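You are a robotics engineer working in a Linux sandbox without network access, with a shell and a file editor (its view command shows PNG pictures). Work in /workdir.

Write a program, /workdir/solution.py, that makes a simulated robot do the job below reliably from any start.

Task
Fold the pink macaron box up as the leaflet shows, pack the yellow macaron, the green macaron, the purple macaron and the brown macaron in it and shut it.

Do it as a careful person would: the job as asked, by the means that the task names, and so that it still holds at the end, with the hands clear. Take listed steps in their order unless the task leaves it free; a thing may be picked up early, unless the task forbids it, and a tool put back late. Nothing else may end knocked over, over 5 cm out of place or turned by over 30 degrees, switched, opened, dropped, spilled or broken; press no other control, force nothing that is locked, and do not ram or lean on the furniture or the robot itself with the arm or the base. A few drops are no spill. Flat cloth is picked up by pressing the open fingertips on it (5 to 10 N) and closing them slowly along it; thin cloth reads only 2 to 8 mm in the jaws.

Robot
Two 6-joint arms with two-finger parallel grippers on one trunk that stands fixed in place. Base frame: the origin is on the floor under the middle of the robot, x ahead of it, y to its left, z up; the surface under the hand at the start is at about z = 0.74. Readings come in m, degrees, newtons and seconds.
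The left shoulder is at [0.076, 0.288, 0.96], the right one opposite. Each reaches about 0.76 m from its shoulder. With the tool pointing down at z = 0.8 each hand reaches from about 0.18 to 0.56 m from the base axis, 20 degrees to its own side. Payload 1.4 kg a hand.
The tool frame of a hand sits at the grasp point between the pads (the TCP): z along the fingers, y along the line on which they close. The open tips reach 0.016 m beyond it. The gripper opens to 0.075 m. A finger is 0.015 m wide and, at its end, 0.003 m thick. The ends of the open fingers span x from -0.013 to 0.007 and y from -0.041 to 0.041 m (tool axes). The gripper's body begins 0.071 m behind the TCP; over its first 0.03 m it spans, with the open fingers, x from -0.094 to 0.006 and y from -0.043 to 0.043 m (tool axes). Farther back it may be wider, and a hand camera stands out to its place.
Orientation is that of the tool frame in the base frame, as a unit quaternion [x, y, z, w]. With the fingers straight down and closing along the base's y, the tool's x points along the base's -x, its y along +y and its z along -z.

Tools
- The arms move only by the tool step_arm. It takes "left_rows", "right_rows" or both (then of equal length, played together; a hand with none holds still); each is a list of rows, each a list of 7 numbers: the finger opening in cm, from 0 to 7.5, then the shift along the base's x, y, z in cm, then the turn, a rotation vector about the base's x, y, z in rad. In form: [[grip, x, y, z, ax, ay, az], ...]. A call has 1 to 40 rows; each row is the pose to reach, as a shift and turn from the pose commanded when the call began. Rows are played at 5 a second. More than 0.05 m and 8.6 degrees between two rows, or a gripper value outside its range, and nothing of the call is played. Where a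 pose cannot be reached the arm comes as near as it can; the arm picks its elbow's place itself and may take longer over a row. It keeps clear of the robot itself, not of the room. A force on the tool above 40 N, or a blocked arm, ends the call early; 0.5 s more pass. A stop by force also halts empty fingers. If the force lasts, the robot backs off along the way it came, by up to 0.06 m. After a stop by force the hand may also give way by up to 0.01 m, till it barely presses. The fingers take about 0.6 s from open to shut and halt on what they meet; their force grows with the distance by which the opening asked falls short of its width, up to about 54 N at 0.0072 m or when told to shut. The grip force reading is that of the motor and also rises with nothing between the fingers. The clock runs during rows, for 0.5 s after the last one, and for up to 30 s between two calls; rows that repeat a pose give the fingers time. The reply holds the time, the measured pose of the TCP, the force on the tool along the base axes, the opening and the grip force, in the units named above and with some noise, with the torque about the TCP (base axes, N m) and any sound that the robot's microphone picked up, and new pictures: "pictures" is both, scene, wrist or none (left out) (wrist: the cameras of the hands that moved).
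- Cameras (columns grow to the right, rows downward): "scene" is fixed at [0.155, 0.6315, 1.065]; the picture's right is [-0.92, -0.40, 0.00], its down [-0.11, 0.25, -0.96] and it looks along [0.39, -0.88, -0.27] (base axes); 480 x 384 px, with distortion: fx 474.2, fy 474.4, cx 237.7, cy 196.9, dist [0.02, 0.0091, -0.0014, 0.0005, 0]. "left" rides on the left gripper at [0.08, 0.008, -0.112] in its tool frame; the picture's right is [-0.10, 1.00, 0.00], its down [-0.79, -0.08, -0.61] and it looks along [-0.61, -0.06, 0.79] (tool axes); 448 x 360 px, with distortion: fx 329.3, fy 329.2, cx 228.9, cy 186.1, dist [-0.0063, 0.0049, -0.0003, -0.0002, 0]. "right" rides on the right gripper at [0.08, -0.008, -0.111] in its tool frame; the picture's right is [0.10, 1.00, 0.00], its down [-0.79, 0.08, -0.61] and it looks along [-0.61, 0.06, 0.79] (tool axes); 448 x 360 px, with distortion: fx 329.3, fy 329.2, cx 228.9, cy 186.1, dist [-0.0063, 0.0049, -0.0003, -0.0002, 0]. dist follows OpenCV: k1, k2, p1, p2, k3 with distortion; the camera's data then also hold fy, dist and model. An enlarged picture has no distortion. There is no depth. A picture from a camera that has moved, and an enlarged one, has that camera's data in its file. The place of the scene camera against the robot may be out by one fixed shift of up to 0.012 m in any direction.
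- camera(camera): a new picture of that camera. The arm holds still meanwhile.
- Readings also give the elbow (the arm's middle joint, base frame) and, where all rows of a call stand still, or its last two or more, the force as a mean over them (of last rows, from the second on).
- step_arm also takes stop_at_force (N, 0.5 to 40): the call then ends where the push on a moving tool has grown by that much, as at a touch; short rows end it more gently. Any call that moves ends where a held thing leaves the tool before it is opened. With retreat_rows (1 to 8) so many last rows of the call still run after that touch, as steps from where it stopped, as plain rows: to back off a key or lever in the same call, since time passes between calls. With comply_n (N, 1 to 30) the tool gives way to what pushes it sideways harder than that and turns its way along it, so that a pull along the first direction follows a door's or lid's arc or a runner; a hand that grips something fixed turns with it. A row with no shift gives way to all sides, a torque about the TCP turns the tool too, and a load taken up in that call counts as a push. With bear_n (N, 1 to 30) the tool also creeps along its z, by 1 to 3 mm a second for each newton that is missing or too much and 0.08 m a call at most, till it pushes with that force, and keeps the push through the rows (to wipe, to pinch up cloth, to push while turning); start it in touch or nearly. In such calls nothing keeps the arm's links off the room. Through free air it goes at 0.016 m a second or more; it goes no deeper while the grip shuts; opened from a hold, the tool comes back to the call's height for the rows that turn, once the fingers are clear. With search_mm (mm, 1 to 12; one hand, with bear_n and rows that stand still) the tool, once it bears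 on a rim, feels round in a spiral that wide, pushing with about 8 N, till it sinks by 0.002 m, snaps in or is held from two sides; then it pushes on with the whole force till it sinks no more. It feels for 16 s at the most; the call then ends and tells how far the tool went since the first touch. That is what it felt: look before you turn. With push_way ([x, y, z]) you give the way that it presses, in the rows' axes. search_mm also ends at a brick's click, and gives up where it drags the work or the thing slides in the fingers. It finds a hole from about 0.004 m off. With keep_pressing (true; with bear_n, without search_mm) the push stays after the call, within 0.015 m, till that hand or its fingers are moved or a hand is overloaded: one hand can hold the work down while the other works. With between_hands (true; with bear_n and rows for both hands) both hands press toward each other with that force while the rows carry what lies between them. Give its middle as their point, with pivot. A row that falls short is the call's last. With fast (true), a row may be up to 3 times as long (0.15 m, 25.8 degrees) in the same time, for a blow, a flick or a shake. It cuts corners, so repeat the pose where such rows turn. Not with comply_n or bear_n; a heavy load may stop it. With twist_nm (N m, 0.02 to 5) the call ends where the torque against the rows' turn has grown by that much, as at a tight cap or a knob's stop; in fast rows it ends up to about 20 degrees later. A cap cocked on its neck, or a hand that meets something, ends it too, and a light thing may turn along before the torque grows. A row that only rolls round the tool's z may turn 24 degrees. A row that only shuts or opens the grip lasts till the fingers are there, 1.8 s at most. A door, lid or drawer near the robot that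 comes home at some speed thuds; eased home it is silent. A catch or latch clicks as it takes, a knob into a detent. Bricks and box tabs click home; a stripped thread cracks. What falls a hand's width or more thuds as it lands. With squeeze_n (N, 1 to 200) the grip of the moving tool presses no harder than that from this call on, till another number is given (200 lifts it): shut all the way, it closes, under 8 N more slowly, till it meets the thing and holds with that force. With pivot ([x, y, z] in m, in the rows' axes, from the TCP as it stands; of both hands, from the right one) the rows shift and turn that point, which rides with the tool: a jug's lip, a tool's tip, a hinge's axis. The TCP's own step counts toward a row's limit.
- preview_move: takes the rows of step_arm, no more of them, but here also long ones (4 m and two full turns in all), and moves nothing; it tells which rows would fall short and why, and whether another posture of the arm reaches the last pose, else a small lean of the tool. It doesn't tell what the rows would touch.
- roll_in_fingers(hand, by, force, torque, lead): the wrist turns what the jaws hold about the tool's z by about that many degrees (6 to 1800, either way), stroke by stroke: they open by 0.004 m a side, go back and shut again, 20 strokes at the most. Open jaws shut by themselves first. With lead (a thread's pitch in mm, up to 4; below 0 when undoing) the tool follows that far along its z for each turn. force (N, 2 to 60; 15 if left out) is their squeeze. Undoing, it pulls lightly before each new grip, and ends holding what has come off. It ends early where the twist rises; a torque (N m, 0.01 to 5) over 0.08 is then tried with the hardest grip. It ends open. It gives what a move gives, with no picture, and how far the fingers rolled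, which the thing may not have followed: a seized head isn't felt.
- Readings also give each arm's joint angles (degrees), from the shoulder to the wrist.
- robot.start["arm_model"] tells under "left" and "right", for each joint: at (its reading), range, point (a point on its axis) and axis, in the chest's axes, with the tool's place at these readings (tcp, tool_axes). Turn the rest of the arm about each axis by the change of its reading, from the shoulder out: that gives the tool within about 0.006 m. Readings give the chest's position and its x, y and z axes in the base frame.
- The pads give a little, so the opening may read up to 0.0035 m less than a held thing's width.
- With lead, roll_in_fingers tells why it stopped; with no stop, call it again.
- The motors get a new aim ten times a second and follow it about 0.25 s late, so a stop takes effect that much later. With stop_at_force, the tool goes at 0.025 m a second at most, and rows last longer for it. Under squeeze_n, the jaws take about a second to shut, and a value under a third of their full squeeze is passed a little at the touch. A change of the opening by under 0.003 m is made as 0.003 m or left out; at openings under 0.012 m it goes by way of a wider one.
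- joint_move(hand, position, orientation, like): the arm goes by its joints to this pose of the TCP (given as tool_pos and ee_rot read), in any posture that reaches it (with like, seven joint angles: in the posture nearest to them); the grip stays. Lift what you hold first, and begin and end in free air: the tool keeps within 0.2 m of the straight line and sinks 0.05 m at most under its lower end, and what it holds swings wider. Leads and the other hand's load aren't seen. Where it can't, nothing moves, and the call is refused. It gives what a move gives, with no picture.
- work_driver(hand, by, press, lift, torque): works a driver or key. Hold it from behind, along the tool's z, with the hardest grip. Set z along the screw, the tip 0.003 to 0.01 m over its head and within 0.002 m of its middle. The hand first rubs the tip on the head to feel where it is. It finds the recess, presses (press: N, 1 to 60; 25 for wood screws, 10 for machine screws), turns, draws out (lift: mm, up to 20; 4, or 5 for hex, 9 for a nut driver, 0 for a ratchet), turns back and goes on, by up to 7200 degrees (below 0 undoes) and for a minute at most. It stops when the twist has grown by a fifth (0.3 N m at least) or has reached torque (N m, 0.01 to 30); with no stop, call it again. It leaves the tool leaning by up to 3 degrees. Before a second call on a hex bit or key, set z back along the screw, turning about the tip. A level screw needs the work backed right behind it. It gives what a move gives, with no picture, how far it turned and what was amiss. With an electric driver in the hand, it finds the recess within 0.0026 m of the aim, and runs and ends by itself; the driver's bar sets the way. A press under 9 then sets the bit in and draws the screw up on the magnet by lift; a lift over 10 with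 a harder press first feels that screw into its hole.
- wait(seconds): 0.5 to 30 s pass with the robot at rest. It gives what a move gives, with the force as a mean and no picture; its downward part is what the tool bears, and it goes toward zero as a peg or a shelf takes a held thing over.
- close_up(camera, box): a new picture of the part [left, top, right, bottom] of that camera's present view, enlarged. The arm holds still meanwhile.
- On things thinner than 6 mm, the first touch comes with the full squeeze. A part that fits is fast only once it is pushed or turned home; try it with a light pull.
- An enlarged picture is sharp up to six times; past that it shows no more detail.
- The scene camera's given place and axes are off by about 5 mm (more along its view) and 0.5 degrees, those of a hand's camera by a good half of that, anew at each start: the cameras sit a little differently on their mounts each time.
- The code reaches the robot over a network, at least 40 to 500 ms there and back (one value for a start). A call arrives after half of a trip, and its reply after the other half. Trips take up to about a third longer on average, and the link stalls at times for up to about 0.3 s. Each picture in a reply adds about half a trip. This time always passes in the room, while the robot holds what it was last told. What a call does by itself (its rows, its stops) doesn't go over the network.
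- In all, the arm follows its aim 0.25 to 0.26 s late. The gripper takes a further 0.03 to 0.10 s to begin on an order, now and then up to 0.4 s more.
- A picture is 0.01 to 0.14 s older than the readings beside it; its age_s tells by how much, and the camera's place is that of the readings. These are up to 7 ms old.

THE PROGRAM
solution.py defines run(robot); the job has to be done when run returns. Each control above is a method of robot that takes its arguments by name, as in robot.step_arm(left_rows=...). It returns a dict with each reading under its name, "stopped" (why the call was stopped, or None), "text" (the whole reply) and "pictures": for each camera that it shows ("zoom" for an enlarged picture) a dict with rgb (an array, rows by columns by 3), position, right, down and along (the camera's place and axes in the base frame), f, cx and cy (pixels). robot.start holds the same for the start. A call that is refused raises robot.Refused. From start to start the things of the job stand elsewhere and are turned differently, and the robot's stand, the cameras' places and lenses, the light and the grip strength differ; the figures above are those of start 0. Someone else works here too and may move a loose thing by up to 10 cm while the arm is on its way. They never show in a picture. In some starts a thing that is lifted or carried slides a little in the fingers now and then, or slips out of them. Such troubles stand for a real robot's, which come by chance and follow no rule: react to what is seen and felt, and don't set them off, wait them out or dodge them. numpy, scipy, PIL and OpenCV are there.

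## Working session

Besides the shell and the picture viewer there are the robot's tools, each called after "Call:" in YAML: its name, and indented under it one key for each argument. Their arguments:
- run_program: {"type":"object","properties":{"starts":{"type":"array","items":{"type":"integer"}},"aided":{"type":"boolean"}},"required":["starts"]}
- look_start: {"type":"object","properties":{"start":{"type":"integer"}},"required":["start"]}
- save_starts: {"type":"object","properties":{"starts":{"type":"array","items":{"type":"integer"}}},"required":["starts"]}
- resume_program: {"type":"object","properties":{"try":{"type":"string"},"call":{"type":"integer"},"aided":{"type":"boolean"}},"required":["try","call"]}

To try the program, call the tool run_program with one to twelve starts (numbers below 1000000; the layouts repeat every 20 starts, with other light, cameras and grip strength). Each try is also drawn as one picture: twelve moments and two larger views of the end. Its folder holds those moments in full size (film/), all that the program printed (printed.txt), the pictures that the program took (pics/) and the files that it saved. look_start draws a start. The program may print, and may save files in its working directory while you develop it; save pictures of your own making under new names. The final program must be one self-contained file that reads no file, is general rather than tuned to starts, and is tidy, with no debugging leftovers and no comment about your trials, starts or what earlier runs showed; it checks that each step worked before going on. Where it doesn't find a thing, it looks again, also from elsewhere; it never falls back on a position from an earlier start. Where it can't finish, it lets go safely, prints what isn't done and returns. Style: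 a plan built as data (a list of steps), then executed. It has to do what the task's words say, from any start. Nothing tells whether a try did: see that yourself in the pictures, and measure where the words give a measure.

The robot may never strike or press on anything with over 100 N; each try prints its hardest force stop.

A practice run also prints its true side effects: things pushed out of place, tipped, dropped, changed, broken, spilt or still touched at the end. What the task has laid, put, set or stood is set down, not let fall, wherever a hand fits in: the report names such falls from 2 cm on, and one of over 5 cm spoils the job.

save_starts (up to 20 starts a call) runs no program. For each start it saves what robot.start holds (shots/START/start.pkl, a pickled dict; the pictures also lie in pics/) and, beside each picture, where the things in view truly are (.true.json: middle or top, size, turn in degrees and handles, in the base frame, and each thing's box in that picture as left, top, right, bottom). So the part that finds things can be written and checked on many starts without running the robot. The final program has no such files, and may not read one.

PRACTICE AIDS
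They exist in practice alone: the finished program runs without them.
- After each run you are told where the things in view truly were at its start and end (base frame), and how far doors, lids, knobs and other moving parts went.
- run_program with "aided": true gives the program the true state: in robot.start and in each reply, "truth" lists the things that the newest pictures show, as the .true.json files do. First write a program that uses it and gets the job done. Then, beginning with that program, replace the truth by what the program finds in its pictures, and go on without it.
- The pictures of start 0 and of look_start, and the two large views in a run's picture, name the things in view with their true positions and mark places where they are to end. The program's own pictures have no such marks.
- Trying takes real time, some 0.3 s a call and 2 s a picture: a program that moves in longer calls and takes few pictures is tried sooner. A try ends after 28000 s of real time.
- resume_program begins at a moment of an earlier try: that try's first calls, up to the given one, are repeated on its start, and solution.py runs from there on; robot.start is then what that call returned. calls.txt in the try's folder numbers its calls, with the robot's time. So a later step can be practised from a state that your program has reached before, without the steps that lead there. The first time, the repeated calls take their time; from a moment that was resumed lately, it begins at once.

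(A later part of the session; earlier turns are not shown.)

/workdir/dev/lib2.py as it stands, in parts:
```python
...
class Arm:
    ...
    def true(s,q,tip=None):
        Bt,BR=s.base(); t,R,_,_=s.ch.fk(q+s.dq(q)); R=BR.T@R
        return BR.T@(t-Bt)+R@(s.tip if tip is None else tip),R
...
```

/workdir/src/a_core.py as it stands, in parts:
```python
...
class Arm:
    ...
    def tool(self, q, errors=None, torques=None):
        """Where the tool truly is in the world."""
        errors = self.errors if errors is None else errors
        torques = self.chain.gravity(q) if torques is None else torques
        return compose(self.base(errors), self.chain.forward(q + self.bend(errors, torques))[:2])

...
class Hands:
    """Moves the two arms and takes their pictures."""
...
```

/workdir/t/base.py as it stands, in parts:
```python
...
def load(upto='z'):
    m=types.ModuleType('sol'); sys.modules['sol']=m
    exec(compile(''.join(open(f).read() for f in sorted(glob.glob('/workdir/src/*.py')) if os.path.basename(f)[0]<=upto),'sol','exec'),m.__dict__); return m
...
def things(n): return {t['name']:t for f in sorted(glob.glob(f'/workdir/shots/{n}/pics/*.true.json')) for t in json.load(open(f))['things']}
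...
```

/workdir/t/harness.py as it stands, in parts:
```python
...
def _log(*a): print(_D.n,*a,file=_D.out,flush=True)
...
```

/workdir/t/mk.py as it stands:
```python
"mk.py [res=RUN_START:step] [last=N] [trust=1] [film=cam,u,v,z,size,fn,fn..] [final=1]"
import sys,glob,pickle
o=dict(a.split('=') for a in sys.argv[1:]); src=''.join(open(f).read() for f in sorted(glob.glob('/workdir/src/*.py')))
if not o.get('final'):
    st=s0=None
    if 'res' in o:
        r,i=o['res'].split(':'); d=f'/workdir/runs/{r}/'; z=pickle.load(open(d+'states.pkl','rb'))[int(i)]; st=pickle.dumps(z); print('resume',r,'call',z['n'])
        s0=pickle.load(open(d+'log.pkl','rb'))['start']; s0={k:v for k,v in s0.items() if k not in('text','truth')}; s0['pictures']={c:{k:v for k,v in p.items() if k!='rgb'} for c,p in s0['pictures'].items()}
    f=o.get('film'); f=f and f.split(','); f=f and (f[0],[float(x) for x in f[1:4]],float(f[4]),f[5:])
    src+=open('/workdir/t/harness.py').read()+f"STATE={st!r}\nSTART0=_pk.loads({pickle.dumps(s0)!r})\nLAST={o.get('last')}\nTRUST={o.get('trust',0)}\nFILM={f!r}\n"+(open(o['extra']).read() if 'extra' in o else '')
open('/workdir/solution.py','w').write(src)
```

View /tmp/a.png

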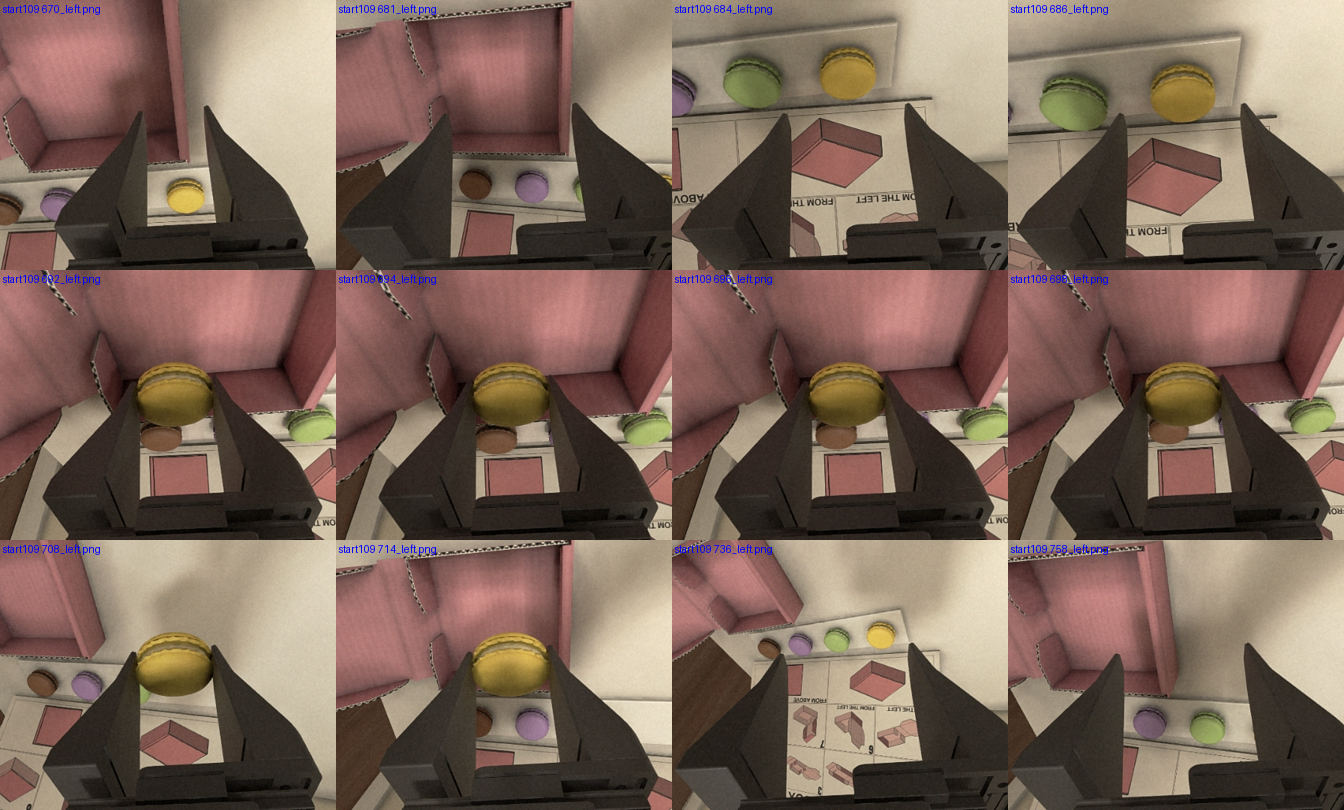

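View /tmp/b.png

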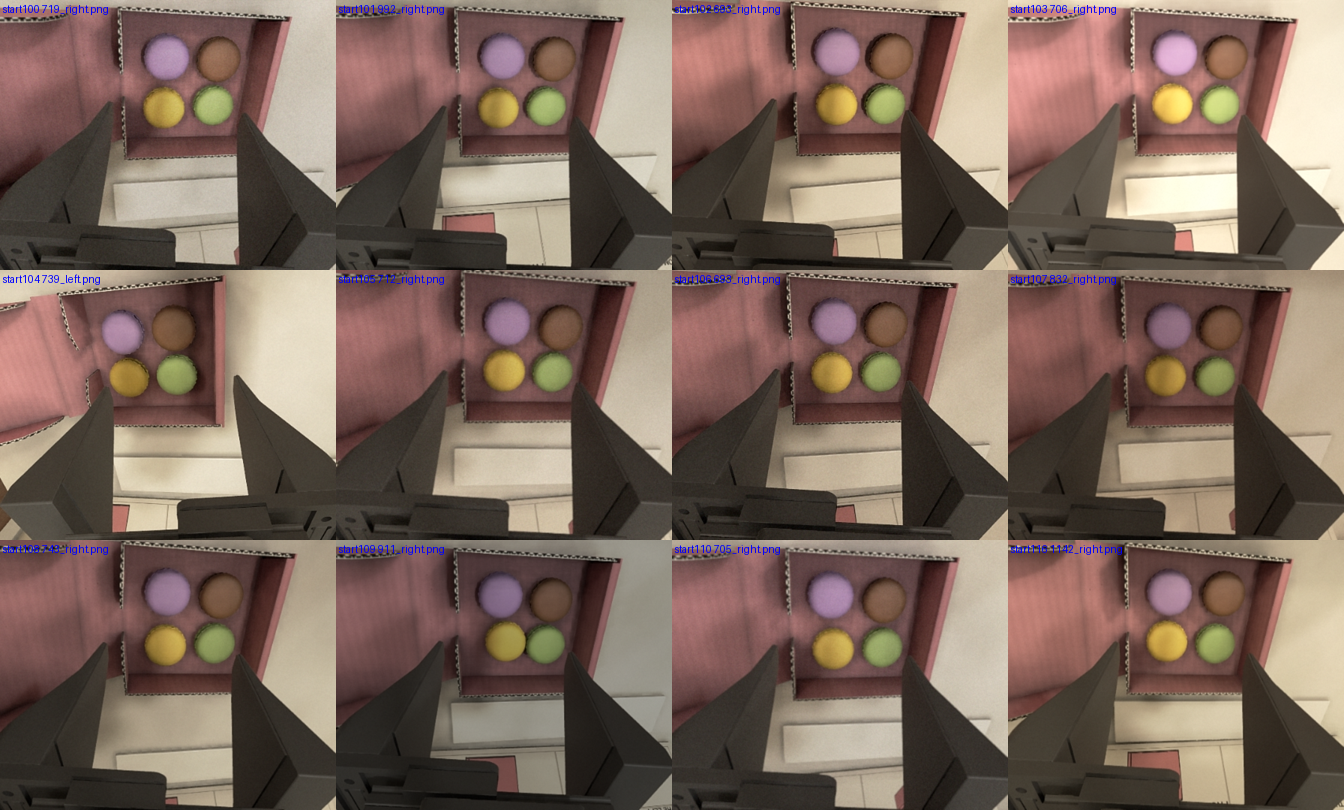

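```bash
cd /workdir; cp solution.py /tmp/final_v1.py; cp -r src /tmp/src_v1; cd t; python3 mk.py; cat harness.py | head -90; cat lg
```

```text
# ======== dev harness
import pickle as _pk, copy as _copy, time as _time, traceback as _tb
np.set_printoptions(precision=1,suppress=True,linewidth=200)
class _D: n=0; shown={}; r=None; truth={}; fresh=set(); pics=[]; obs=[]; states={}; out=None; job=None; macs=[]; film=[]; t=0
_TN={'left side':'far','right side':'near','left front ear':'far front ear','right front ear':'near front ear','left back ear':'far back ear','right back ear':'near back ear','front wall':'front','wall top':'ridge','inner wall':'inner','back wall':'back','lid':'lid','lid flap':'flap','left lid wing':'far wing','right lid wing':'near wing'}
def _ab(k): return ''.join(w[0] for w in k.split()) if ' ' in k else k[:3]
def _log(*a): print(_D.n,*a,file=_D.out,flush=True)
def _truth(r):
    if r.get('truth') is None: return
    _D.macs=[np.array(t['centre'])*1000-[0,0,740] for t in r['truth'] if t['name']=='macaron']
    for t in r['truth']:
        k=t['name'].replace('pink macaron box','').strip()
        if k in _TN: _D.truth[_TN[k]]=t['now']; _D.fresh.add(_TN[k])
        if t['name']=='pink macaron box': _D.truth.update(x=t['centre'][0]*1000,y=t['centre'][1]*1000,yaw=t['yaw']%360-180,tilt=t['tilt']); _D.fresh|={'x','y','yaw'}
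def _tr(full=1): return ' '.join('%s%s%.0f'%(_ab(k),'=' if k in _D.fresh else '~',v) for k,v in _D.truth.items() if abs(v)>.6 and (full or abs(v-_D.shown.get(k,0))>.5))
_call=Hands.call
def _spy(self,control,**kw):
    r=_call(self,control,**kw); _D.n+=1; _D.t=r.get('t',_D.t); _D.r=r if 'left_force' in r else _D.r
    if r.get('pictures'): _truth(r)
    ex=[l for l in r['text'].split('\n') if l and not l.startswith(('t:','left_','right_','chest','left joints','right joints','stops so far'))]
    if ex and control not in('camera','close_up'): _log('   !',' | '.join(ex)[:300])
    return r
Hands.call=_spy
def _film(hands):
    c=hands.scene; f=hands.left.frame; d=(f[0]+f[1]@vec(*FILM[1])+[0,0,740])/1000-c['position']; z=d@c['along']; u=c['cx']+c['f']*(d@c['right'])/z; v=c['cy']+c['f']*(d@c['down'])/z
    w=min(480,FILM[2]/1000*c['f']/z); h=w*.8; u=np.clip(u,w/2,480-w/2); v=np.clip(v,h/2,384-h/2); _D.fresh=set()
    if FILM[0]=='scene': p=hands.call('close_up',camera='scene',box=[int(x) for x in(u-w/2,v-h/2,u+w/2,v+h/2)])['pictures']['zoom']
    else: p=hands.call('camera',camera=FILM[0])['pictures'][FILM[0]]
    _D.film.append((_D.n,cv2.resize(p['rgb'],(480,384),interpolation=cv2.INTER_AREA))); _log('   film',len(_D.film)-1,_tr(0)); _D.shown=dict(_D.truth)
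_mv=Hands.move_both
def _move(self,stops,**kw):
    import sys; f=sys._getframe(1)
    while f.f_code.co_name in('move','move_both','hover'): f=f.f_back
    try: _mv(self,stops,**kw)
    finally:
        for a in stops:
            p,at=a.felt(); _log('  ',f.f_code.co_name,a.name[0],'aim',a.aimed(),'off',(at if a.push.any() else a.at())-a.aimed(),'felt',p.round(),'ff',a.push+0,'w%.1f g%.0f T%.1f'%(a.width,_D.r[a.name+'_grasp_force'],a.torques()[1]))
    if FILM and f.f_code.co_name in FILM[3]: _film(self)
Hands.move_both=_move
_pic=Hands.picture
def _picture(self,arm):
    p=_pic(self,arm); _D.pics.append(dict(p,arm=arm.name,n=_D.n)); return p
Hands.picture=_picture
_obs=Job.observe
_fi=Fit.__init__
def _fit(self,*a,**k): _fi(self,*a,**k); _D.fit=self
Fit.__init__=_fit
def _observe(self,arms,*a,**kw):
    _D.fresh=set(); before=dict(self.box); k=len(_D.pics); fit=None; t=_time.process_time()
    try: return _obs(self,arms,*a,**kw)
    finally:
        fit=_D.fit; _D.obs.append(dict(n=_D.n,pics=list(range(k,len(_D.pics))),before=before,args=a,kw=kw,after=dict(self.box),truth=dict(_D.truth),fresh=set(_D.fresh),step=_D.step))
        _log('OBS',len(_D.obs)-1,fit and '%d %.2f'%(fit.count,fit.share),' '.join('%s=%.0f%s'%(_ab(k),v,'(%.0f)'%_D.truth[k] if k in _D.fresh else '') for k,v in self.box.items() if k in('x','y','yaw') or abs(v-before.get(k,0))>2.5 or k in _D.fresh and abs(_D.truth[k]-v)>2.5),'%.0fs'%(_time.process_time()-t),*[m for m in _D.macs if m[2]>30])
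        if TRUST:
            self.believe(**{k:v for k,v in _D.truth.items() if k in _D.fresh and k in PANELS and (k in self.box or abs(v)>2)})
Job.observe=_observe
_fm=find_macarons
def find_macarons(view,colour,*a):
    r=_fm(view,colour,*a)
    if r and _D.job.box: _log('   mac',colour,*['%.2f %s'%(s,p[:2]) for s,p in r[:2]],'true',min(_D.macs,key=lambda m:np.linalg.norm(m-r[0][1]),default=None))
    return r
_AK=('errors','mount','white','aim','sent','way','push','grip','tip','frame','sure')
def _stash(job,i):
    d={k:v for k,v in vars(job).items() if k not in('hands','left','right','arms','move','move_both','holder','loaded','packer')}
    _D.states[i]=_copy.deepcopy(dict(n=_D.n,i=i,job=d,holder=job.holder and job.holder.name,arms={a.name:dict({k:getattr(a,k) for k in _AK},chain=vars(a.chain)) for a in job.arms},truth=_D.truth,scene=job.hands.scene,heard=job.hands.heard))
def _restore(job,st):
    vars(job).update(st['job']); _D.n=st['n']; _D.truth=st['truth']; job.hands.scene=st['scene']; job.hands.heard=st.get('heard','click')
    for a in job.arms: d=dict(st['arms'][a.name]); vars(a.chain).update(d.pop('chain')); vars(a).update(dict({'sure':True},**d)); a.read(job.hands.robot.start0)
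    job.holder={a.name:a for a in job.arms}.get(st['holder'])
    if job.row is None and job.macarons: job.row=np.median(list(job.macarons.values()),0)
_wd=withdraw
def withdraw(job):
    import sys; _log('TROUBLE',sys.exc_info()[1]); _wd(job)
def run(robot):
    _D.out=open('log.txt','w'); st=_pk.loads(STATE) if STATE else None; first=0
    class P:
        def __getattr__(s,k): return getattr(robot,k)
    r=P(); r.start0=robot.start
    if st: r.start=dict(START0)
    job=_D.job=Job(r); job.hands.scene={k:v for k,v in r.start['pictures']['scene'].items() if k!='rgb'}; _truth(robot.start)
    if st: _restore(job,st); first=st['i']
    plan=build_plan(); res=[]
    try:
        for i,step in list(enumerate(plan))[first:LAST]:
            _stash(job,i); _D.step=step.name; _log('==',i,step.name,'t=%.0f'%_D.t); tries=[0]
            def action(*a,step=step): tries[0]+=1; _log('-- try',tries[0]); return step.act(*a)
            ok=perform(job,step._replace(act=action)); res.append('%d%s'%(i,'' if tries[0]<2 else 'x%d'%tries[0]))
            if not ok: print('FAILED',i,step.name); break
#!/bin/bash
# lg RUN [grep -v pattern]
cut -c1-190 /workdir/runs/$1*/log.txt | grep -v " rise \| park \|try 1\|${2:-zzzz}" | sed 's/\[ */[/g; s/  */ /g; s/\. / /g; s/\.\]/]/g; s/ ff \[0 0 0\]//'
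```

Call:
run_program:
  starts: [101,109]
  aided: true

```text
start 101: the program ran to its end; ended at 1693 s after 911 calls; force stops 1, the hardest at 40 N; side effects: none; picture: runs/104_start101/film.png
truly, at the start (base frame, m): pink macaron box middle [0.269, -0.062, 0.741], turned 170.0 degrees; macaron middle [0.442, 0.027, 0.757], turned 91.0 degrees; pink macaron box inside top [0.268, -0.064, 0.743], turned 170.0 degrees; macaron middle [0.444, -0.053, 0.757], turned 131.0 degrees; macaron middle [0.445, -0.133, 0.757], turned 171.0 degrees; macaron middle [0.446, -0.213, 0.757], turned -149.0 degrees; pink macaron box wall top middle [0.292, 0.064, 0.741], turned to -0.0 degrees (shut 90.0, open 0.0); pink macaron box front wall middle [0.287, 0.037, 0.741], turned to -0.0 degrees (shut 90.0, open 0.0); pink macaron box inner wall middle [0.297, 0.09, 0.741], turned to 0.0 degrees (shut 90.0, open 0.0); pink macaron box left lid wing middle [0.317, -0.274, 0.741], turned to 0.0 degrees (shut 90.0, open 0.0); pink macaron box left back ear middle [0.345, -0.178, 0.741], turned to 0.0 degrees (shut 90.0, open 0.0); pink macaron box lid middle [0.234, -0.256, 0.741], turned to 0.0 degrees (shut 90.0, open 0.0); pink macaron box left front ear middle [0.381, 0.021, 0.741], turned to -0.0 degrees (shut 90.0, open 0.0); pink macaron box back wall middle [0.251, -0.162, 0.741], turned to -0.0 degrees (shut 90.0, open 0.0); pink macaron box lid flap middle [0.217, -0.345, 0.741], turned to 0.0 degrees (shut 90.0, open 0.0); pink macaron box left side middle [0.363, -0.08, 0.741], turned to -0.0 degrees (shut 90.0, open 0.0)
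truly, at the end (base frame, m): pink macaron box middle [0.321, 0.074, 0.741], turned 179.0 degrees; pink macaron box inside top [0.321, 0.072, 0.743], turned 179.0 degrees; pink macaron box wall top middle [0.322, 0.148, 0.79], turned to 88.8 degrees (shut 90.0, open 0.0); pink macaron box front wall middle [0.322, 0.151, 0.766], turned to 89.4 degrees (shut 90.0, open 0.0); pink macaron box inner wall middle [0.322, 0.144, 0.766], turned to 90.3 degrees (shut 90.0, open 0.0); pink macaron box right front ear middle [0.28, 0.148, 0.765], turned to 89.6 degrees (shut 90.0, open 0.0); pink macaron box lid flap middle [0.322, 0.139, 0.763], turned to 84.6 degrees (shut 90.0, open 0.0); pink macaron box lid middle [0.321, 0.067, 0.786], turned to 95.1 degrees (shut 90.0, open 0.0); ribbed ring middle [0.325, 0.295, 0.747], turned -90.0 degrees; pink macaron box right side middle [0.25, 0.075, 0.766], turned to 90.0 degrees (shut 90.0, open 0.0); pink macaron box right lid wing middle [0.255, 0.07, 0.768], turned to 94.3 degrees (shut 90.0, open 0.0); pink macaron box left lid wing middle [0.386, 0.068, 0.768], turned to 95.5 degrees (shut 90.0, open 0.0); pink macaron box left side middle [0.393, 0.073, 0.766], turned to 89.7 degrees (shut 90.0, open 0.0); roller handle middle [0.418, 0.292, 0.767], turned -90.0 degrees; pink macaron box back wall middle [0.32, -0.004, 0.766], turned to 87.6 degrees (shut 90.0, open 0.0); pink macaron box right back ear middle [0.276, 0.001, 0.765], turned to 89.4 degrees (shut 90.0, open 0.0)
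truly, parts that move: pink macaron box wall top turns from 90 (shut) to 0 (open) degrees: -0 at the start, -0.1 to 98.1 on the way, 88.8 at the end; pink macaron box front wall turns from 90 (shut) to 0 (open) degrees: -0 at the start, -0.1 to 90.5 on the way, 89.4 at the end; pink macaron box inner wall turns from 90 (shut) to 0 (open) degrees: 0 at the start, -1.3 to 110.8 on the way, 90.3 at the end; pink macaron box left lid wing turns from 90 (shut) to 0 (open) degrees: 0 at the start, -0.1 to 172 on the way, 95.5 at the end; pink macaron box left back ear turns from 90 (shut) to 0 (open) degrees: 0 at the start, -70.7 to 167.5 on the way, 89.4 at the end; pink macaron box lid turns from 90 (shut) to 0 (open) degrees: 0 at the start, -2.1 to 95.1 on the way, 95.1 at the end; pink macaron box left front ear turns from 90 (shut) to 0 (open) degrees: -0 at the start, -65.5 to 166.4 on the way, 89.6 at the end; pink macaron box back wall turns from 90 (shut) to 0 (open) degrees: -0 at the start, -1.4 to 90.6 on the way, 87.6 at the end
fold the far side up: the move was stopped: stopped in row 5 (left hand): the force on the tool passed its limit at 40 N (the readings are from after the stop); the commanded pose is now the measured one
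2x2 | x=321 y=74 yaw=-1 rid=89 fro=89 inn=90 fw~96 fbe~89 lid=95 ffe=90 bac~30 fla=85 far~90 nfe=90 nea=90 nbe~89 nw=94

start 109: the program ran to its end; ended at 1777 s after 1060 calls; force stops 1, the hardest at 40 N; side effects: none; picture: runs/104_start109/film.png
truly, at the start (base frame, m): pink macaron box middle [0.317, -0.06, 0.741], turned 179.0 degrees; macaron middle [0.495, 0.09, 0.757], turned 90.0 degrees; pink macaron box inside top [0.317, -0.062, 0.743], turned 179.0 degrees; macaron middle [0.495, 0.01, 0.757], turned 130.0 degrees; macaron middle [0.495, -0.07, 0.757], turned 170.0 degrees; macaron middle [0.496, -0.15, 0.757], turned -150.0 degrees; pink macaron box left lid wing middle [0.4, -0.26, 0.741], turned to 0.0 degrees (shut 90.0, open 0.0); pink macaron box lid middle [0.315, -0.256, 0.741], turned to -0.0 degrees (shut 90.0, open 0.0); pink macaron box left back ear middle [0.411, -0.161, 0.741], turned to 0.0 degrees (shut 90.0, open 0.0); pink macaron box back wall middle [0.316, -0.161, 0.741], turned to -0.0 degrees (shut 90.0, open 0.0); spacer ring middle [0.28, 0.485, 0.745], turned -90.0 degrees; beaded ring middle [0.28, 0.395, 0.745], turned -90.0 degrees; pink macaron box lid flap middle [0.314, -0.347, 0.741], turned to -0.0 degrees (shut 90.0, open 0.0); ribbed ring middle [0.375, 0.395, 0.747], turned -90.0 degrees; fluted ring middle [0.375, 0.485, 0.744], turned -90.0 degrees; roller axle middle [0.39, 0.61, 0.845], turned -90.0 degrees
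truly, at the end (base frame, m): pink macaron box middle [0.339, 0.072, 0.741], turned -179.0 degrees; pink macaron box inside top [0.339, 0.071, 0.743], turned -179.0 degrees; pink macaron box wall top middle [0.337, 0.146, 0.79], turned to 89.8 degrees (shut 90.0, open 0.0); pink macaron box front wall middle [0.337, 0.149, 0.766], turned to 89.4 degrees (shut 90.0, open 0.0); pink macaron box right front ear middle [0.295, 0.145, 0.766], turned to 89.6 degrees (shut 90.0, open 0.0); pink macaron box inner wall middle [0.337, 0.142, 0.766], turned to 89.3 degrees (shut 90.0, open 0.0); pink macaron box lid flap middle [0.338, 0.137, 0.765], turned to 85.1 degrees (shut 90.0, open 0.0); pink macaron box lid middle [0.339, 0.065, 0.787], turned to 94.6 degrees (shut 90.0, open 0.0); pink macaron box right lid wing middle [0.273, 0.067, 0.768], turned to 94.7 degrees (shut 90.0, open 0.0); pink macaron box right side middle [0.267, 0.071, 0.766], turned to 89.8 degrees (shut 90.0, open 0.0); pink macaron box left lid wing middle [0.404, 0.068, 0.768], turned to 94.9 degrees (shut 90.0, open 0.0); pink macaron box left side middle [0.41, 0.073, 0.766], turned to 89.7 degrees (shut 90.0, open 0.0); pink macaron box back wall middle [0.34, -0.005, 0.766], turned to 87.5 degrees (shut 90.0, open 0.0); pink macaron box right back ear middle [0.295, -0.002, 0.766], turned to 89.4 degrees (shut 90.0, open 0.0); beaded ring middle [0.28, 0.395, 0.745], turned -90.0 degrees; long plate middle [0.497, -0.029, 0.743], turned -89.0 degrees
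truly, parts that move: pink macaron box left lid wing turns from 90 (shut) to 0 (open) degrees: 0 at the start, -0.1 to 172 on the way, 94.9 at the end; pink macaron box lid turns from 90 (shut) to 0 (open) degrees: -0 at the start, -0.4 to 94.6 on the way, 94.6 at the end; pink macaron box left back ear turns from 90 (shut) to 0 (open) degrees: 0 at the start, -58.5 to 167.5 on the way, 89.4 at the end; pink macaron box back wall turns from 90 (shut) to 0 (open) degrees: -0 at the start, -1.4 to 90.5 on the way, 87.5 at the end; pink macaron box lid flap turns from 90 (shut) to 0 (open) degrees: -0 at the start, -13.1 to 129 on the way, 85.1 at the end; pink macaron box inner wall turns from 90 (shut) to 0 (open) degrees: -0 at the start, -2.5 to 110.4 on the way, 89.3 at the end; pink macaron box wall top turns from 90 (shut) to 0 (open) degrees: -0 at the start, -0.1 to 105.1 on the way, 89.8 at the end; pink macaron box left side turns from 90 (shut) to 0 (open) degrees: -0 at the start, -0 to 155 on the way, 89.7 at the end
fold the far side up: the move was stopped: stopped in row 2 (left hand): the force on the tool passed its limit at 40 N (the readings are from after the stop); the commanded pose is now the measured one
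pack the yellow macaron: the box does not stay in its place
pack the yellow macaron: the box does not stay in its place
2x2 3x2 21x2 23x3 | x=339 y=72 yaw=1 fw=95 lid=95 fbe~88 bac~36 fla=85 inn=89 rid=90 nw=95 fro=89 ffe=90 nfe=90 nea=90 far~90 nbe~90
```

```bash
cd /workdir; t/tr 104_start101 9 2; echo; t/tr 104_start109 9 2; echo; t/lg 104_start109 "touch\|steer\|mac " | sed -n '/== 23/,/== 24/p' | grep "OBS\|TROUBLE\|try" | head -40
```

```text
110 pry r aim [124.5 -32 1.1] off [0.7 -1 -0.6] felt [1 -0 1] w75.0 g0 T-0.7
111 pry r aim [121.5 -32 1.5] off [1.1 -1.3 -0.3] felt [-5 -2 4] w75.0 g0 T0.1
112 pry r aim [118.5 -32 1.5] off [0.7 -0.2 -0.8] felt [-6 -2 4] w75.0 g0 T0.0
113 pry r aim [118.5 -32 1.7] off [3.2 0.9 -0.5] felt [-4 -2 4] ff [-1.5 0 0 ] w75.0 g0 T-0.2
114 pry r aim [118.5 -32 1.9] off [-0.7 -1.3 -1.4] felt [-1 -0 3] ff [-3 0 0] w75.0 g0 T-0.5
115 pry r aim [118.5 -32 -0.9] off [-1.6 -1.3 -0.3] felt [2 2 -5] ff [-3 0 0] w75.0 g0 T2.1
116 pry r aim [118.5 -32 -0.9] off [-0.4 -2.7 -1.5] felt [-8 3 -10] ff [-16 0 -3] w75.0 g1 T6.2
116 pry l aim [-7.7 32.1 5.3] off [-2.2 -2.7 2.7] felt [3 -2 -22] ff [7.2 0 -26 ] w0.0 g42 T6.2
117 pry r aim [118.2 -32 4.7] off [-0.1 -4.4 -5 ] felt [-11 2 0] ff [-15.9 0 -2.1] w75.0 g0 T1.4
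118 ! stopped in row 5 (left hand): F 40 N 
118 pry r aim [105.4 -41.6 2.5] off [0 0 0] felt [0 0 -1] w75.0 g0 T0.3

97 pry r aim [118.5 -32 1.2] off [4.3 -0.6 -0 ] felt [-3 -1 2] ff [-1.5 0 0 ] w74.9 g0 T0.5
98 pry r aim [118.5 -32 1.5] off [2.3 -0.5 -0.2] felt [-5 -1 1] ff [-3 0 0] w74.9 g0 T0.8
99 pry r aim [118.5 -32 2 ] off [-1.3 -1.9 -1.6] felt [-1 0 2] ff [-3 0 0] w75.0 g1 T-0.4
100 pry r aim [118.5 -32 -0.6] off [-3.1 -1.6 0.1] felt [2 3 -6] ff [-3 0 0] w74.9 g0 T2.6
101 pry r aim [118.5 -32 -0.6] off [1.9 -0.1 0.4] felt [-11 2 -12] ff [-16 0 -3] w75.0 g1 T7.8
101 pry l aim [-9 27.6 5 ] off [-1.1 -4.5 4.2] felt [6 -4 -23] ff [7.2 0 -26 ] w0.0 g35 T6.7
102 pry r aim [118.2 -32 5 ] off [3.5 -1.4 -4 ] felt [-12 1 1] ff [-15.9 0 -2.1] w75.0 g1 T1.6
103 pry r aim [117.7 -32 11.6] off [4.1 -2.9 -5.7] felt [-14 -0 2] ff [-15.7 0 -1.5] w75.0 g1 T1.3
104 pry r aim [116.7 -32 17.6] off [3.7 -4.2 -6.4] felt [-14 0 4] ff [-15.4 0 -0.8] w75.0 g1 T1.0
105 ! stopped in row 2 (left hand): F 40 N 
105 pry r aim [98.7 -38.6 10.8] off [0 0 0] felt [5 1 -1] w74.9 g0 T-0.5

692 OBS 44 183 0.95 x=338(337) y=21(20) yaw=-1(0) rid=84(95) inn=96(85) 0s
694 OBS 45 73 0.90 x=339(337) y=23(20) yaw=-1(0) rid=84(95) inn=96(85) 0s
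704 OBS 46 152 0.71 x=357(354) y=-102(-105) yaw=-0(1) rid=84(93) inn=96(86) 0s
715 OBS 47 51 0.67 x=353(354) y=-107(-105) yaw=0(1) rid=84(93) inn=96(86) 0s
717 OBS 48 68 0.73 x=353(354) y=-106(-105) yaw=0(1) rid=84(93) inn=96(86) 0s [376 -129 73]
719 OBS 49 68 0.75 x=353(354) y=-106(-105) yaw=0(1) rid=84(93) inn=96(86) 0s [375 -127 73]
721 OBS 50 69 0.75 x=354(354) y=-105(-105) yaw=0(1) rid=84(93) inn=96(86) 0s [376 -129 78]
721 TROUBLE the box does not stay in its place
732 OBS 51 354 0.76 x=355(354) y=-104(-105) yaw=0(1) rid=84(93) inn=96(86) lid=0(1) 0s [350 106 152]
737 OBS 52 141 0.89 x=355(354) y=-103(-105) yaw=-0(1) rid=84(93) inn=96(86) lid=3(1) 0s [344 -68 149]
737 -- try 2
781 OBS 53 180 0.94 x=352(354) y=-103(-105) yaw=0(1) rid=84(93) inn=96(86) bac=40 lid=5(1) 0s
783 OBS 54 74 0.90 x=353(354) y=-103(-105) yaw=-0(1) rid=84(93) inn=96(86) bac=37 0s
793 OBS 55 146 0.79 x=355(353) y=-102(-105) yaw=0(1) rid=84(92) inn=96(87) bac=34 lid=5(1) 0s
806 OBS 56 62 0.70 x=353(353) y=-104(-105) yaw=1(1) rid=84(92) inn=96(87) 0s [380 -131 72]
808 OBS 57 67 0.77 x=353(353) y=-106(-105) yaw=1(1) rid=84(92) inn=96(87) 0s [378 -128 76]
810 OBS 58 67 0.74 x=353(353) y=-105(-105) yaw=1(1) rid=84(92) inn=96(87) 0s [374 -126 74]
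812 OBS 59 68 0.75 x=354(353) y=-104(-105) yaw=1(1) rid=84(92) inn=96(87) 0s [374 -126 75]
812 TROUBLE the box does not stay in its place
823 OBS 60 330 0.76 x=355(353) y=-104(-105) yaw=1(1) rid=84(92) inn=96(87) lid=-1(1) 0s [353 105 155]
828 OBS 61 139 0.89 x=355(353) y=-102(-105) yaw=0(1) rid=84(92) inn=96(87) lid=3(1) 0s [345 -67 151]
828 -- try 3
872 OBS 62 176 0.96 x=352(353) y=-102(-105) yaw=1(1) rid=84(92) inn=96(87) bac=39 lid=4(1) 0s
874 OBS 63 68 0.89 x=352(353) y=-102(-105) yaw=0(1) rid=84(92) inn=96(87) bac=36 0s
884 OBS 64 153 0.75 x=356(353) y=-102(-105) yaw=-0(1) rid=84(92) inn=96(88) lid=5(1) 0s
897 OBS 65 63 0.68 x=349(353) y=-100(-105) yaw=1(1) rid=84(92) inn=96(88) 0s [379 -136 83]
917 OBS 66 138 0.66 x=354(353) y=-103(-105) yaw=-0(1) rid=84(92) inn=96(88) lid=6(1) 0s
```

```bash
cd /workdir; sed -n 90,120p t/harness.py; cat t/ob.py
```

```text
            if not ok: print('FAILED',i,step.name); break
        else: _stash(job,i+1)
    except Exception: print(_tb.format_exc()[-700:])
    finally:
        print(' '.join(r for r in res if 'x' in r),'|',_tr()); _log('END',_tr())
        _pk.dump(dict(pics=_D.pics,obs=_D.obs,film=_D.film,start={k:v for k,v in r.start.items()},arms={a.name:{k:getattr(a,k) for k in _AK} for a in job.arms}),open('log.pkl','wb')); _pk.dump(_D.states,open('states.pkl','wb'))
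"ob.py RUN:idx[:scan expr] .. : redo observations offline, draw to /tmp/g.png"
from base import *
import cv2,time
S=load(); ims=[]; cache={}
fi=S.Fit.__init__; last=[None]
def f(self,*a,**k): fi(self,*a,**k); last[0]=self
S.Fit.__init__=f
def draw(v,state):
    im=v.picture['rgb'].copy(); names,local,px,nm=v.outline(S.panel_frames(state,S.box_frame(state))); ed,found,hid=v.edges(px,nm,3)
    im=cv2.resize(im,None,fx=2,fy=2)
    for p,f,h in zip(px,found,hid): cv2.circle(im,tuple(np.round(p*2+.5).astype(int).tolist()),1,(0,255,0) if f else (0,0,255) if h else (255,0,0),-1)
    return im
def setup(run):
    if run not in cache: cache[run]=pickle.load(open(f'/workdir/runs/{run}/log.pkl','rb'))
    D=cache[run]; job=S.Job(types.SimpleNamespace(start=D['start']))
    for a in job.arms: vars(a).update(D['arms'][a.name])
    return D,job
if __name__=='__main__':
  for arg in sys.argv[1:]:
    run,i,*ex=arg.split(':',2); D,job=setup(run); o=D['obs'][int(i)]; job.box=dict(o['before']); job.fixed=list(S.TRAY) if job.box.get('front')==90 and job.box.get('far')==90 else ()
    P={D['pics'][k]['arm']:D['pics'][k] for k in o['pics']}; arms=[a for a in job.arms if a.name in P]; job.hands.look=lambda a:S.View(a,P[a.name]); t=time.time()
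    try: job.observe(arms,*(eval(ex[0],vars(S)) if ex else o['args']))
    except S.Trouble as e: print(e)
    F=last[0]; print(arg[:20],F.count,'%.2f'%F.share,' '.join('%s=%.0f(%.0f)'%(k,v,o['truth'].get(k,0)) for k,v in F.state.items() if k not in job.fixed),'%.1fs'%(time.time()-t),'\n   ',' '.join('%s %d/%d'%(k,*m) for k,m in F.matched.items() if m[1]))
    ims+=[draw(job.hands.look(a),F.state) for a in arms]
  montage(ims,min(len(ims),3),560 if len(ims)>2 else 760)
```

```bash
cd /workdir; t/lg 104_start109 "touch" | awk '$1>=704 && $1<=722 || $1>=884 && $1<=918' | cut -c1-140; python3 - <<'E'
import pickle,numpy as np
D=pickle.load(open('/workdir/runs/104_start109/log.pkl','rb'))
print(np.array(D['start']['arm_model']['left']['range']))
for p in D['pics']:
    if 704<=p['n']<=722 or 884<=p['n']<=900: print(p['n'],p['arm'],np.degrees(p['q']).round(1))
print(D['arms']['left']['errors'].round(1))
E
```

```text
704 OBS 46 152 0.71 x=357(354) y=-102(-105) yaw=-0(1) rid=84(93) inn=96(86) 0s
704 mac purple 0.89 [502.1 -70.3] true [498 -69 17]
704 mac brown 0.95 [501.5 -151.1] true [499 -149 17]
705 hover_over l aim [459.2 89.1 110 ] off [-0.4 0.9 -1.9] felt [-8 3 2] w69.0 g0 T0.5
706 hover_over l aim [472 89.1 77 ] off [0.4 -1.5 -1.4] felt [4 -2 -1] w69.0 g0 T-0.6
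707 mac yellow 0.96 [498.9 89.8] true [495 90 17]
708 hover_over l aim [484.9 89.8 45.7] off [0.4 0.2 -1.8] felt [5 -2 -1] w69.0 g0 T-0.8
709 mac yellow 0.94 [499.3 89.7] true [495 90 17]
710 steer l aim [499.3 89.7 36 ] off [0.8 -0.2 -1.3] felt [6 -3 -2] w69.0 g0 T-0.6
711 steer l aim [499.3 89.7 12.5] off [0.5 -0.5 -0.7] felt [0 1 -1] w69.0 g0 T0.8
712 pick_macaron l aim [499.3 89.7 12.5] off [-0 -1.1 -1.1] felt [0 -0 -1] w45.4 g3 T0.7
713 pick_macaron l aim [499.3 89.7 74 ] off [0.4 -0.9 -1.8] felt [0 -0 2] w45.4 g3 T-1.3
714 pack_macaron l aim [14.3 -12.4 22.3] off [-0.4 2 -1.6] felt [0 0 -1] w45.4 g2 T0.3
715 OBS 47 51 0.67 x=353(354) y=-107(-105) yaw=0(1) rid=84(93) inn=96(86) 0s
716 pack_macaron l aim [20.7 -21.2 71.4] off [2.7 -1.3 -2.7] felt [-5 7 4] w45.4 g3 T-0.2
717 OBS 48 68 0.73 x=353(354) y=-106(-105) yaw=0(1) rid=84(93) inn=96(86) 0s [376 -129 73]
718 pack_macaron l aim [20.7 -21.3 71.4] off [1.2 0.8 -2.4] felt [-3 3 3] w45.4 g3 T-0.6
719 OBS 49 68 0.75 x=353(354) y=-106(-105) yaw=0(1) rid=84(93) inn=96(86) 0s [375 -127 73]
720 pack_macaron l aim [20.8 -21.4 71.5] off [3.7 -0.7 1.2] felt [-3 1 0] w45.4 g3 T0.7
721 OBS 50 69 0.75 x=354(354) y=-105(-105) yaw=0(1) rid=84(93) inn=96(86) 0s [376 -129 78]
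721 TROUBLE the box does not stay in its place
722 back_off r aim [-46.2 -225 220 ] off [-0.4 0.8 1.1] felt [-0 -0 2] w75.0 g0 T0.1
884 OBS 64 153 0.75 x=356(353) y=-102(-105) yaw=-0(1) rid=84(92) inn=96(88) lid=5(1) 0s
884 mac purple 0.89 [501.9 -70.2] true [498 -69 17]
884 mac brown 0.95 [501.4 -151.1] true [499 -149 17]
885 hover_over l aim [457.5 94.4 110 ] off [-0.9 2.2 -0.9] felt [-6 2 2] w70.7 g0 T0.4
886 hover_over l aim [470.8 94.4 77.2] off [1.4 0.7 0.6] felt [4 -2 -0] w70.7 g0 T-0.7
887 mac yellow 0.96 [499.9 95.5] true [496 96 17]
888 hover_over l aim [486.2 95.5 45.8] off [2.7 0.1 -0.5] felt [1 -0 -2] w70.7 g0 T0.4
889 mac yellow 0.93 [500.3 95.3] true [496 96 17]
890 steer l aim [500.3 95.3 36 ] off [2.4 -0.8 0.1] felt [6 -3 -2] w70.7 g0 T-0.8
891 steer l aim [498.6 95.8 35.9] off [4.1 -2.1 1 ] felt [-3 2 1] w70.7 g0 T0.4
892 steer l aim [496.9 96.9 35.3] off [0.7 -0 -1.7] felt [-6 3 3] w70.7 g0 T0.3
893 steer l aim [500.3 95.3 12.5] off [0.9 -0 -0.2] felt [5 -2 -1] w70.7 g0 T-0.6
894 pick_macaron l aim [500.3 95.3 12.5] off [3.5 -1.5 -0 ] felt [1 -0 -2] w44.8 g6 T0.5
895 pick_macaron l aim [500.3 95.3 74 ] off [1.5 -1.1 -1.4] felt [-0 -0 2] w44.8 g6 T-1.3
896 pack_macaron l aim [22.9 -24.5 72.1] off [2.6 -5.6 3.3] felt [1 -0 -2] w44.8 g6 T0.6
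897 OBS 65 63 0.68 x=349(353) y=-100(-105) yaw=1(1) rid=84(92) inn=96(88) 0s [379 -136 83]
898 steer l aim [25 -26.9 44 ] off [-0.6 2.5 -6.1] felt [-1 1 1] w44.8 g6 T-0.5
899 steer l aim [23.2 -25.8 46.5] off [0.4 1.2 -2.9] felt [-2 2 3] w44.8 g6 T-0.5
900 steer l aim [25.5 -29.5 46 ] off [1.9 -0.8 0.7] felt [3 -4 -2] w44.8 g6 T-0.2
901 steer l aim [27 -30 24] off [1.8 0.2 -1.1] felt [1 -3 -2] w44.8 g7 T0.1
902 steer l aim [25.7 -30.2 24.8] off [1.9 -1.8 2.6] felt [1 -2 -2] w44.8 g7 T0.2
903 steer l aim [25.2 -28.7 22.4] off [-0.3 3.3 -2.7] felt [-0 0 -1] w44.8 g7 T0.1
910 set_down l aim [25.2 -28.7 13.6] off [3.4 -3.3 -1.3] felt [1 -1 -1] w54.1 g0 T0.1
911 set_down l aim [22.2 -24.4 59.7] off [2.2 0.1 0.2] felt [0 -2 0] w54.1 g0 T-0.7
912 set_down l aim [22.2 -24.4 59.7] off [0.2 4.1 -1.5] felt [-2 2 1] w75.0 g0 T-0.3
917 OBS 66 138 0.66 x=354(353) y=-103(-105) yaw=-0(1) rid=84(92) inn=96(88) lid=6(1) 0s
917 mac yellow 0.89 [373.1 -134.3] true [373 -133 14]
917 mac purple 0.90 [500.8 -71.8] true [498 -69 17]
917 mac brown 0.96 [499.9 -153.8] true [499 -149 17]
917 == 24 pack the green macaron t=1542
[[-148.  173.]
 [ -88.  118.]
 [   0.    0.]
 [   2.  175.]
 [ -88.   88.]
 [   2.  178.]
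 [-118.  118.]]
704 left [42.9 58.7 37.8 87.2 77.  45.6]
707 left [ 28.1  38.9  87.4  36.4 100.4  29.2]
709 left [ 27.2  44.   86.3  32.3 100.4  28.3]
715 left [ 52.3  77.7  24.8  76.2 101.4  54.3]
717 left [ 53.   73.2  22.9  77.3 102.   55.5]
719 left [ 52.9  72.1  25.1  76.7 101.9  55.5]
721 left [ 52.7  72.6  23.3  77.4 101.9  55.5]
884 left [42.9 58.9 37.7 87.1 77.  45.6]
887 left [ 27.3  38.6  87.2  37.5 100.5  28.7]
889 left [ 26.3  44.   85.9  32.6 100.1  27.3]
897 left [ 52.6  75.6  16.6  79.9 101.7  54.7]
[ 0.7 -0.7  0.2 -2.7 -0.2 -2.1  0.   0.1  0.1  0.9  1.   0.  -3.7  2.4
 -3.2  0.1 -0.4 -0.1 -0.2  0.9 -1.2  0.2 -0.   0. ]
```

```bash
cd /workdir; ls runs/104_start101/pics | head -6; cat t/base.py; python3 - <<'E'
import json,glob
for s in range(1000,1020):
    T={}
    M=[]
    for f in glob.glob(f'/workdir/shots/{s}/pics/*.true.json'):
        for t in (lambda j: j if isinstance(j,list) else j.get('things',j))(json.load(open(f))):
            if 'box' in t['name']: continue
            if t['name']=='macaron': M.append(tuple(round(c*1000) for c in t['centre'][:2]))
            else: T[t['name']]=t
    print(s%20,sorted(set(M),key=lambda m:m[1])[::3],*['%s %s'%(k.split()[0]+k.split()[-1][0],[round(c*1000) for c in t['centre'][:2]]) for k,t in T.items() if k in('roller handle','long plate','ribbed ring')])
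print(T.get('roller handle'))
E
```

```text
000_left.json
000_left.png
000_right.json
000_right.png
000_scene.json
000_scene.png
import sys,os,glob,pickle,json,types
os.environ['OMP_NUM_THREADS']='1'
import numpy as np
np.set_printoptions(precision=1,suppress=True,linewidth=170)
def load(upto='z'):
    m=types.ModuleType('sol'); sys.modules['sol']=m
    exec(compile(''.join(open(f).read() for f in sorted(glob.glob('/workdir/src/*.py')) if os.path.basename(f)[0]<=upto),'sol','exec'),m.__dict__); return m
LAY=[(342,-54,18,544,-150),(269,-62,-10,444,-213),(332,-8,7,538,-139),(322,75,-23,538,-71),(355,13,-18,545,11),(318,9,6,537,0),(337,-35,-18,545,0),(323,26,2,484,-198),(381,69,-34,595,-120),(317,-60,-1,495,0),(357,-44,-13,542,0),(261,-13,7,491,0),(391,2,-17,589,0),(274,37,-21,491,0),(384,32,18,595,-170),(303,136,5,481,0),(229,154,5,436,-62),(297,52,-10,485,0),(273,40,2,487,0),(273,46,-23,495,0)]
def start(n): return pickle.load(open(f'/workdir/shots/{n}/start.pkl','rb'))
def things(n): return {t['name']:t for f in sorted(glob.glob(f'/workdir/shots/{n}/pics/*.true.json')) for t in json.load(open(f))['things']}
def boxpts(lo,hi,st=8):
    g=np.stack(np.meshgrid(*[np.linspace(a,b,max(2,int((b-a)/st)+1)) for a,b in zip(lo,hi)],indexing='ij'),-1).reshape(-1,3)
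    return g[((g==lo)|(g==hi)).any(1)]
_H={}
def hand(g,side=1):
    g=round(g)
    if (g,side) in _H: return _H[g,side]
    f=[]
    for z in np.linspace(16,-71,14):
        th=3+(min(16-z,70))/70*19; x0=max(-94,-11-(16-z)*1.2)
        for x in np.linspace(x0,7,max(2,int((7-x0)/8))):
            for s in(1,-1): f+=[[x,s*(g/2+th),z],[x,s*g/2,z]]
    rest=[boxpts([-94,-43,-101],[6,43,-71]),[[-42.5+30*np.cos(t),30*np.sin(t),z] for t in np.arange(0,6.28,.4) for z in np.arange(-105,-200,-10)],boxpts([-14,-14,-14],[14,14,14],7)+[80,8*side,-112],[[x,0,-125] for x in range(-10,70,8)]]
    _H[g,side]=np.vstack([f]+rest),len(f); return _H[g,side]
LIM=np.array([[-148,173],[-88,118],[2,175],[-88,88],[2,178],[-118,118]])
def montage(ims,cols,w,path='/tmp/g.png'):
    import cv2
    ims=[cv2.resize(np.ascontiguousarray(i),(w,int(w*.8)),interpolation=cv2.INTER_AREA) for i in ims]; ims+=[ims[0]*0]*(-len(ims)%cols)
    cv2.imwrite(path,np.vstack([np.hstack(ims[i:i+cols]) for i in range(0,len(ims),cols)])[...,::-1])
0 [(545, -150), (543, 90)]
1 [(446, -213), (442, 27)]
2 [(540, -139), (535, 101)]
3 [(538, -71), (539, 169)]
4 [(546, 11), (543, 251)]
5 [(530, -108), (544, 132)]
6 [(545, -120), (545, 120)]
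7 [(475, -198), (492, 42)]
8 [(595, -120), (595, 120)]
9 [(496, -150), (495, 90)]
10 [(540, -89), (544, 150)]
11 [(493, -123), (489, 117)]
12 [(591, -92), (586, 148)]
13 [(488, -46), (495, 194)]
14 [(595, -170), (595, 70)]
15 [(475, -129), (488, 111)] ribbedr [375, 395]
16 [(428, -62), (444, 177)] ribbedr [325, 445] rollerh [420, 445]
17 [(479, -189), (491, 51)]
18 [(483, -65), (491, 175)]
19 [(495, -70), (495, 170)]
None
```

```bash
cd /workdir/t; python3 - <<'E'
from base import *
T=things(1016)
for k,t in T.items():
    if 'box' not in k: print(k,{a:b for a,b in t.items() if a in('centre','size','yaw')})
E
cat > /tmp/extra_obj.py <<'E'
_OTH={}
_truth0=_truth
def _truth(r):
    _truth0(r)
    for t in r.get('truth') or []:
        if 'macaron' in t['name']: continue
        c=np.array(t['centre'])*1000; o=_OTH.setdefault(t['name'],c)
        if np.linalg.norm(c-o)>.9: _log('MOVED',t['name'],o,c); _OTH[t['name']]=c
_mv2=Hands.move_both
def _move2(self,stops,**kw):
    _mv2(self,stops,**kw)
    if self.left in stops:
        P=self.left.tool(self.left.q); _D.poses.append((_D.n,P,self.left.width))
_D.poses=[]
E
grep -n "lift_wall\|crease_ridge l\|roll_front l\|raise_front l" ../runs/104_start101/log.txt | cut -c1-140 | head -40
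```

```text
macaron {'centre': [0.428, -0.062, 0.757], 'size': [0.046, 0.046, 0.023], 'yaw': -154.0}
ribbed ring {'centre': [0.325, 0.445, 0.747], 'size': [0.048, 0.048, 0.015], 'yaw': -90.0}
roller handle {'centre': [0.42, 0.445, 0.767], 'size': [0.028, 0.028, 0.054], 'yaw': -90.0}
beaded ring {'centre': [0.23, 0.445, 0.745], 'size': [0.05, 0.05, 0.01], 'yaw': -90.0}
552:506    raise_front l aim [ -0.  180.    2.3] off [ 0.9 -0.4  0.2] felt [ 1. -1.  1.] ff [0. 0. 0.] w75.0 g0 T-1.3
553:507    raise_front l aim [ -0.  173.    2.3] off [-3.8 -0.9  0.4] felt [ 4. -2. -3.] ff [ 0. -3.  0.] w75.0 g0 T-0.5
554:509    raise_front l aim [-0.  76.5 78.8] off [-5.3  0.8  1.4] felt [ 4. -5. -4.] ff [ 0. -3.  0.] w75.0 g0 T0.2
555:510    raise_front l aim [ -0. 150. 110.] off [ 0.9 -0.4 -0.2] felt [0. 1. 1.] ff [0. 0. 0.] w75.0 g0 T-0.8
562:515    lift_wall l aim [  0. 170. 105.] off [-0.1  0.9 -1.3] felt [ 2. -1. -3.] ff [0. 0. 0.] w56.9 g0 T-0.1
563:516    lift_wall l aim [  0. 115.  49.] off [ 1.5  1.5 -0.4] felt [ 1.  3. -4.] ff [0. 0. 0.] w72.0 g0 T0.9
565:517    crease_ridge l aim [-4.  53.5 43. ] off [-3.5 -0.5  0.8] felt [ 4. -4. -2.] ff [ 0. -4.  0.] w51.0 g0 T-0.6
566:518    crease_ridge l aim [-4. 72. 52.] off [ 3.7 -0.8 -0.1] felt [-1. -2.  2.] ff [ 0. -4.  2.] w11.7 g1 T-1.3
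567:519    crease_ridge l aim [-4.  76.5 52.1] off [ 8.2 -1.  -0.5] felt [-5. -0.  1.] ff [ 0. -3.  0.] w2.9 g9 T0.6
568:520    crease_ridge l aim [ -4.  123.2   4.1] off [3.9 2.2 2.6] felt [ -2.   2. -18.] ff [  0.   0. -12.] w3.6 g13 T5.4
569:521    crease_ridge l aim [ -4.  113.3  88.8] off [ 0.1 -1.1 -0.1] felt [-1.  0.  1.] ff [0. 0. 0.] w25.0 g0 T-0.8
578:526    lift_wall l aim [  0. 170. 105.] off [ 0.1  1.9 -1.4] felt [ 4. -1. -3.] ff [0. 0. 0.] w56.9 g0 T-0.2
579:527    lift_wall l aim [  0. 115.  49.] off [ 0.7  0.1 -1.1] felt [ 2.  4. -4.] ff [0. 0. 0.] w70.7 g0 T0.6
581:528    roll_front l aim [-0. 68. 65.] off [ 1.5 -0.2 -1.5] felt [-3. -2.  3.] ff [ 0. -4.  0.] w73.8 g1 T-0.6
585:532    roll_front l aim [ 0. 66. 16.] off [-3.9 -0.3  1.4] felt [ 2. -2. -6.] ff [ 0. -1. -2.] w26.3 g2 T1.4
586:533    roll_front l aim [ 0. 72. 17.] off [ 2.1 -0.3  1.8] felt [-3.  0.  4.] ff [0. 0. 4.] w8.5 g54 T-0.5
587:534    roll_front l aim [ 0. 73. 17.] off [ 4.3 -1.4  1.9] felt [-4.  1. -3.] ff [ 0.  0. -4.] w9.0 g14 T2.1
589:535    roll_front l aim [ 0. 73. 16.] off [-0.6  0.4  1.9] felt [ -1.  -1. -17.] ff [  0.   0. -12.] w9.1 g15 T6.2
590:536    roll_front l aim [-0. 73. 75.] off [ 0.9  1.3 -1.1] felt [-1. -1.  1.] ff [0. 0. 0.] w27.9 g0 T-0.8
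```

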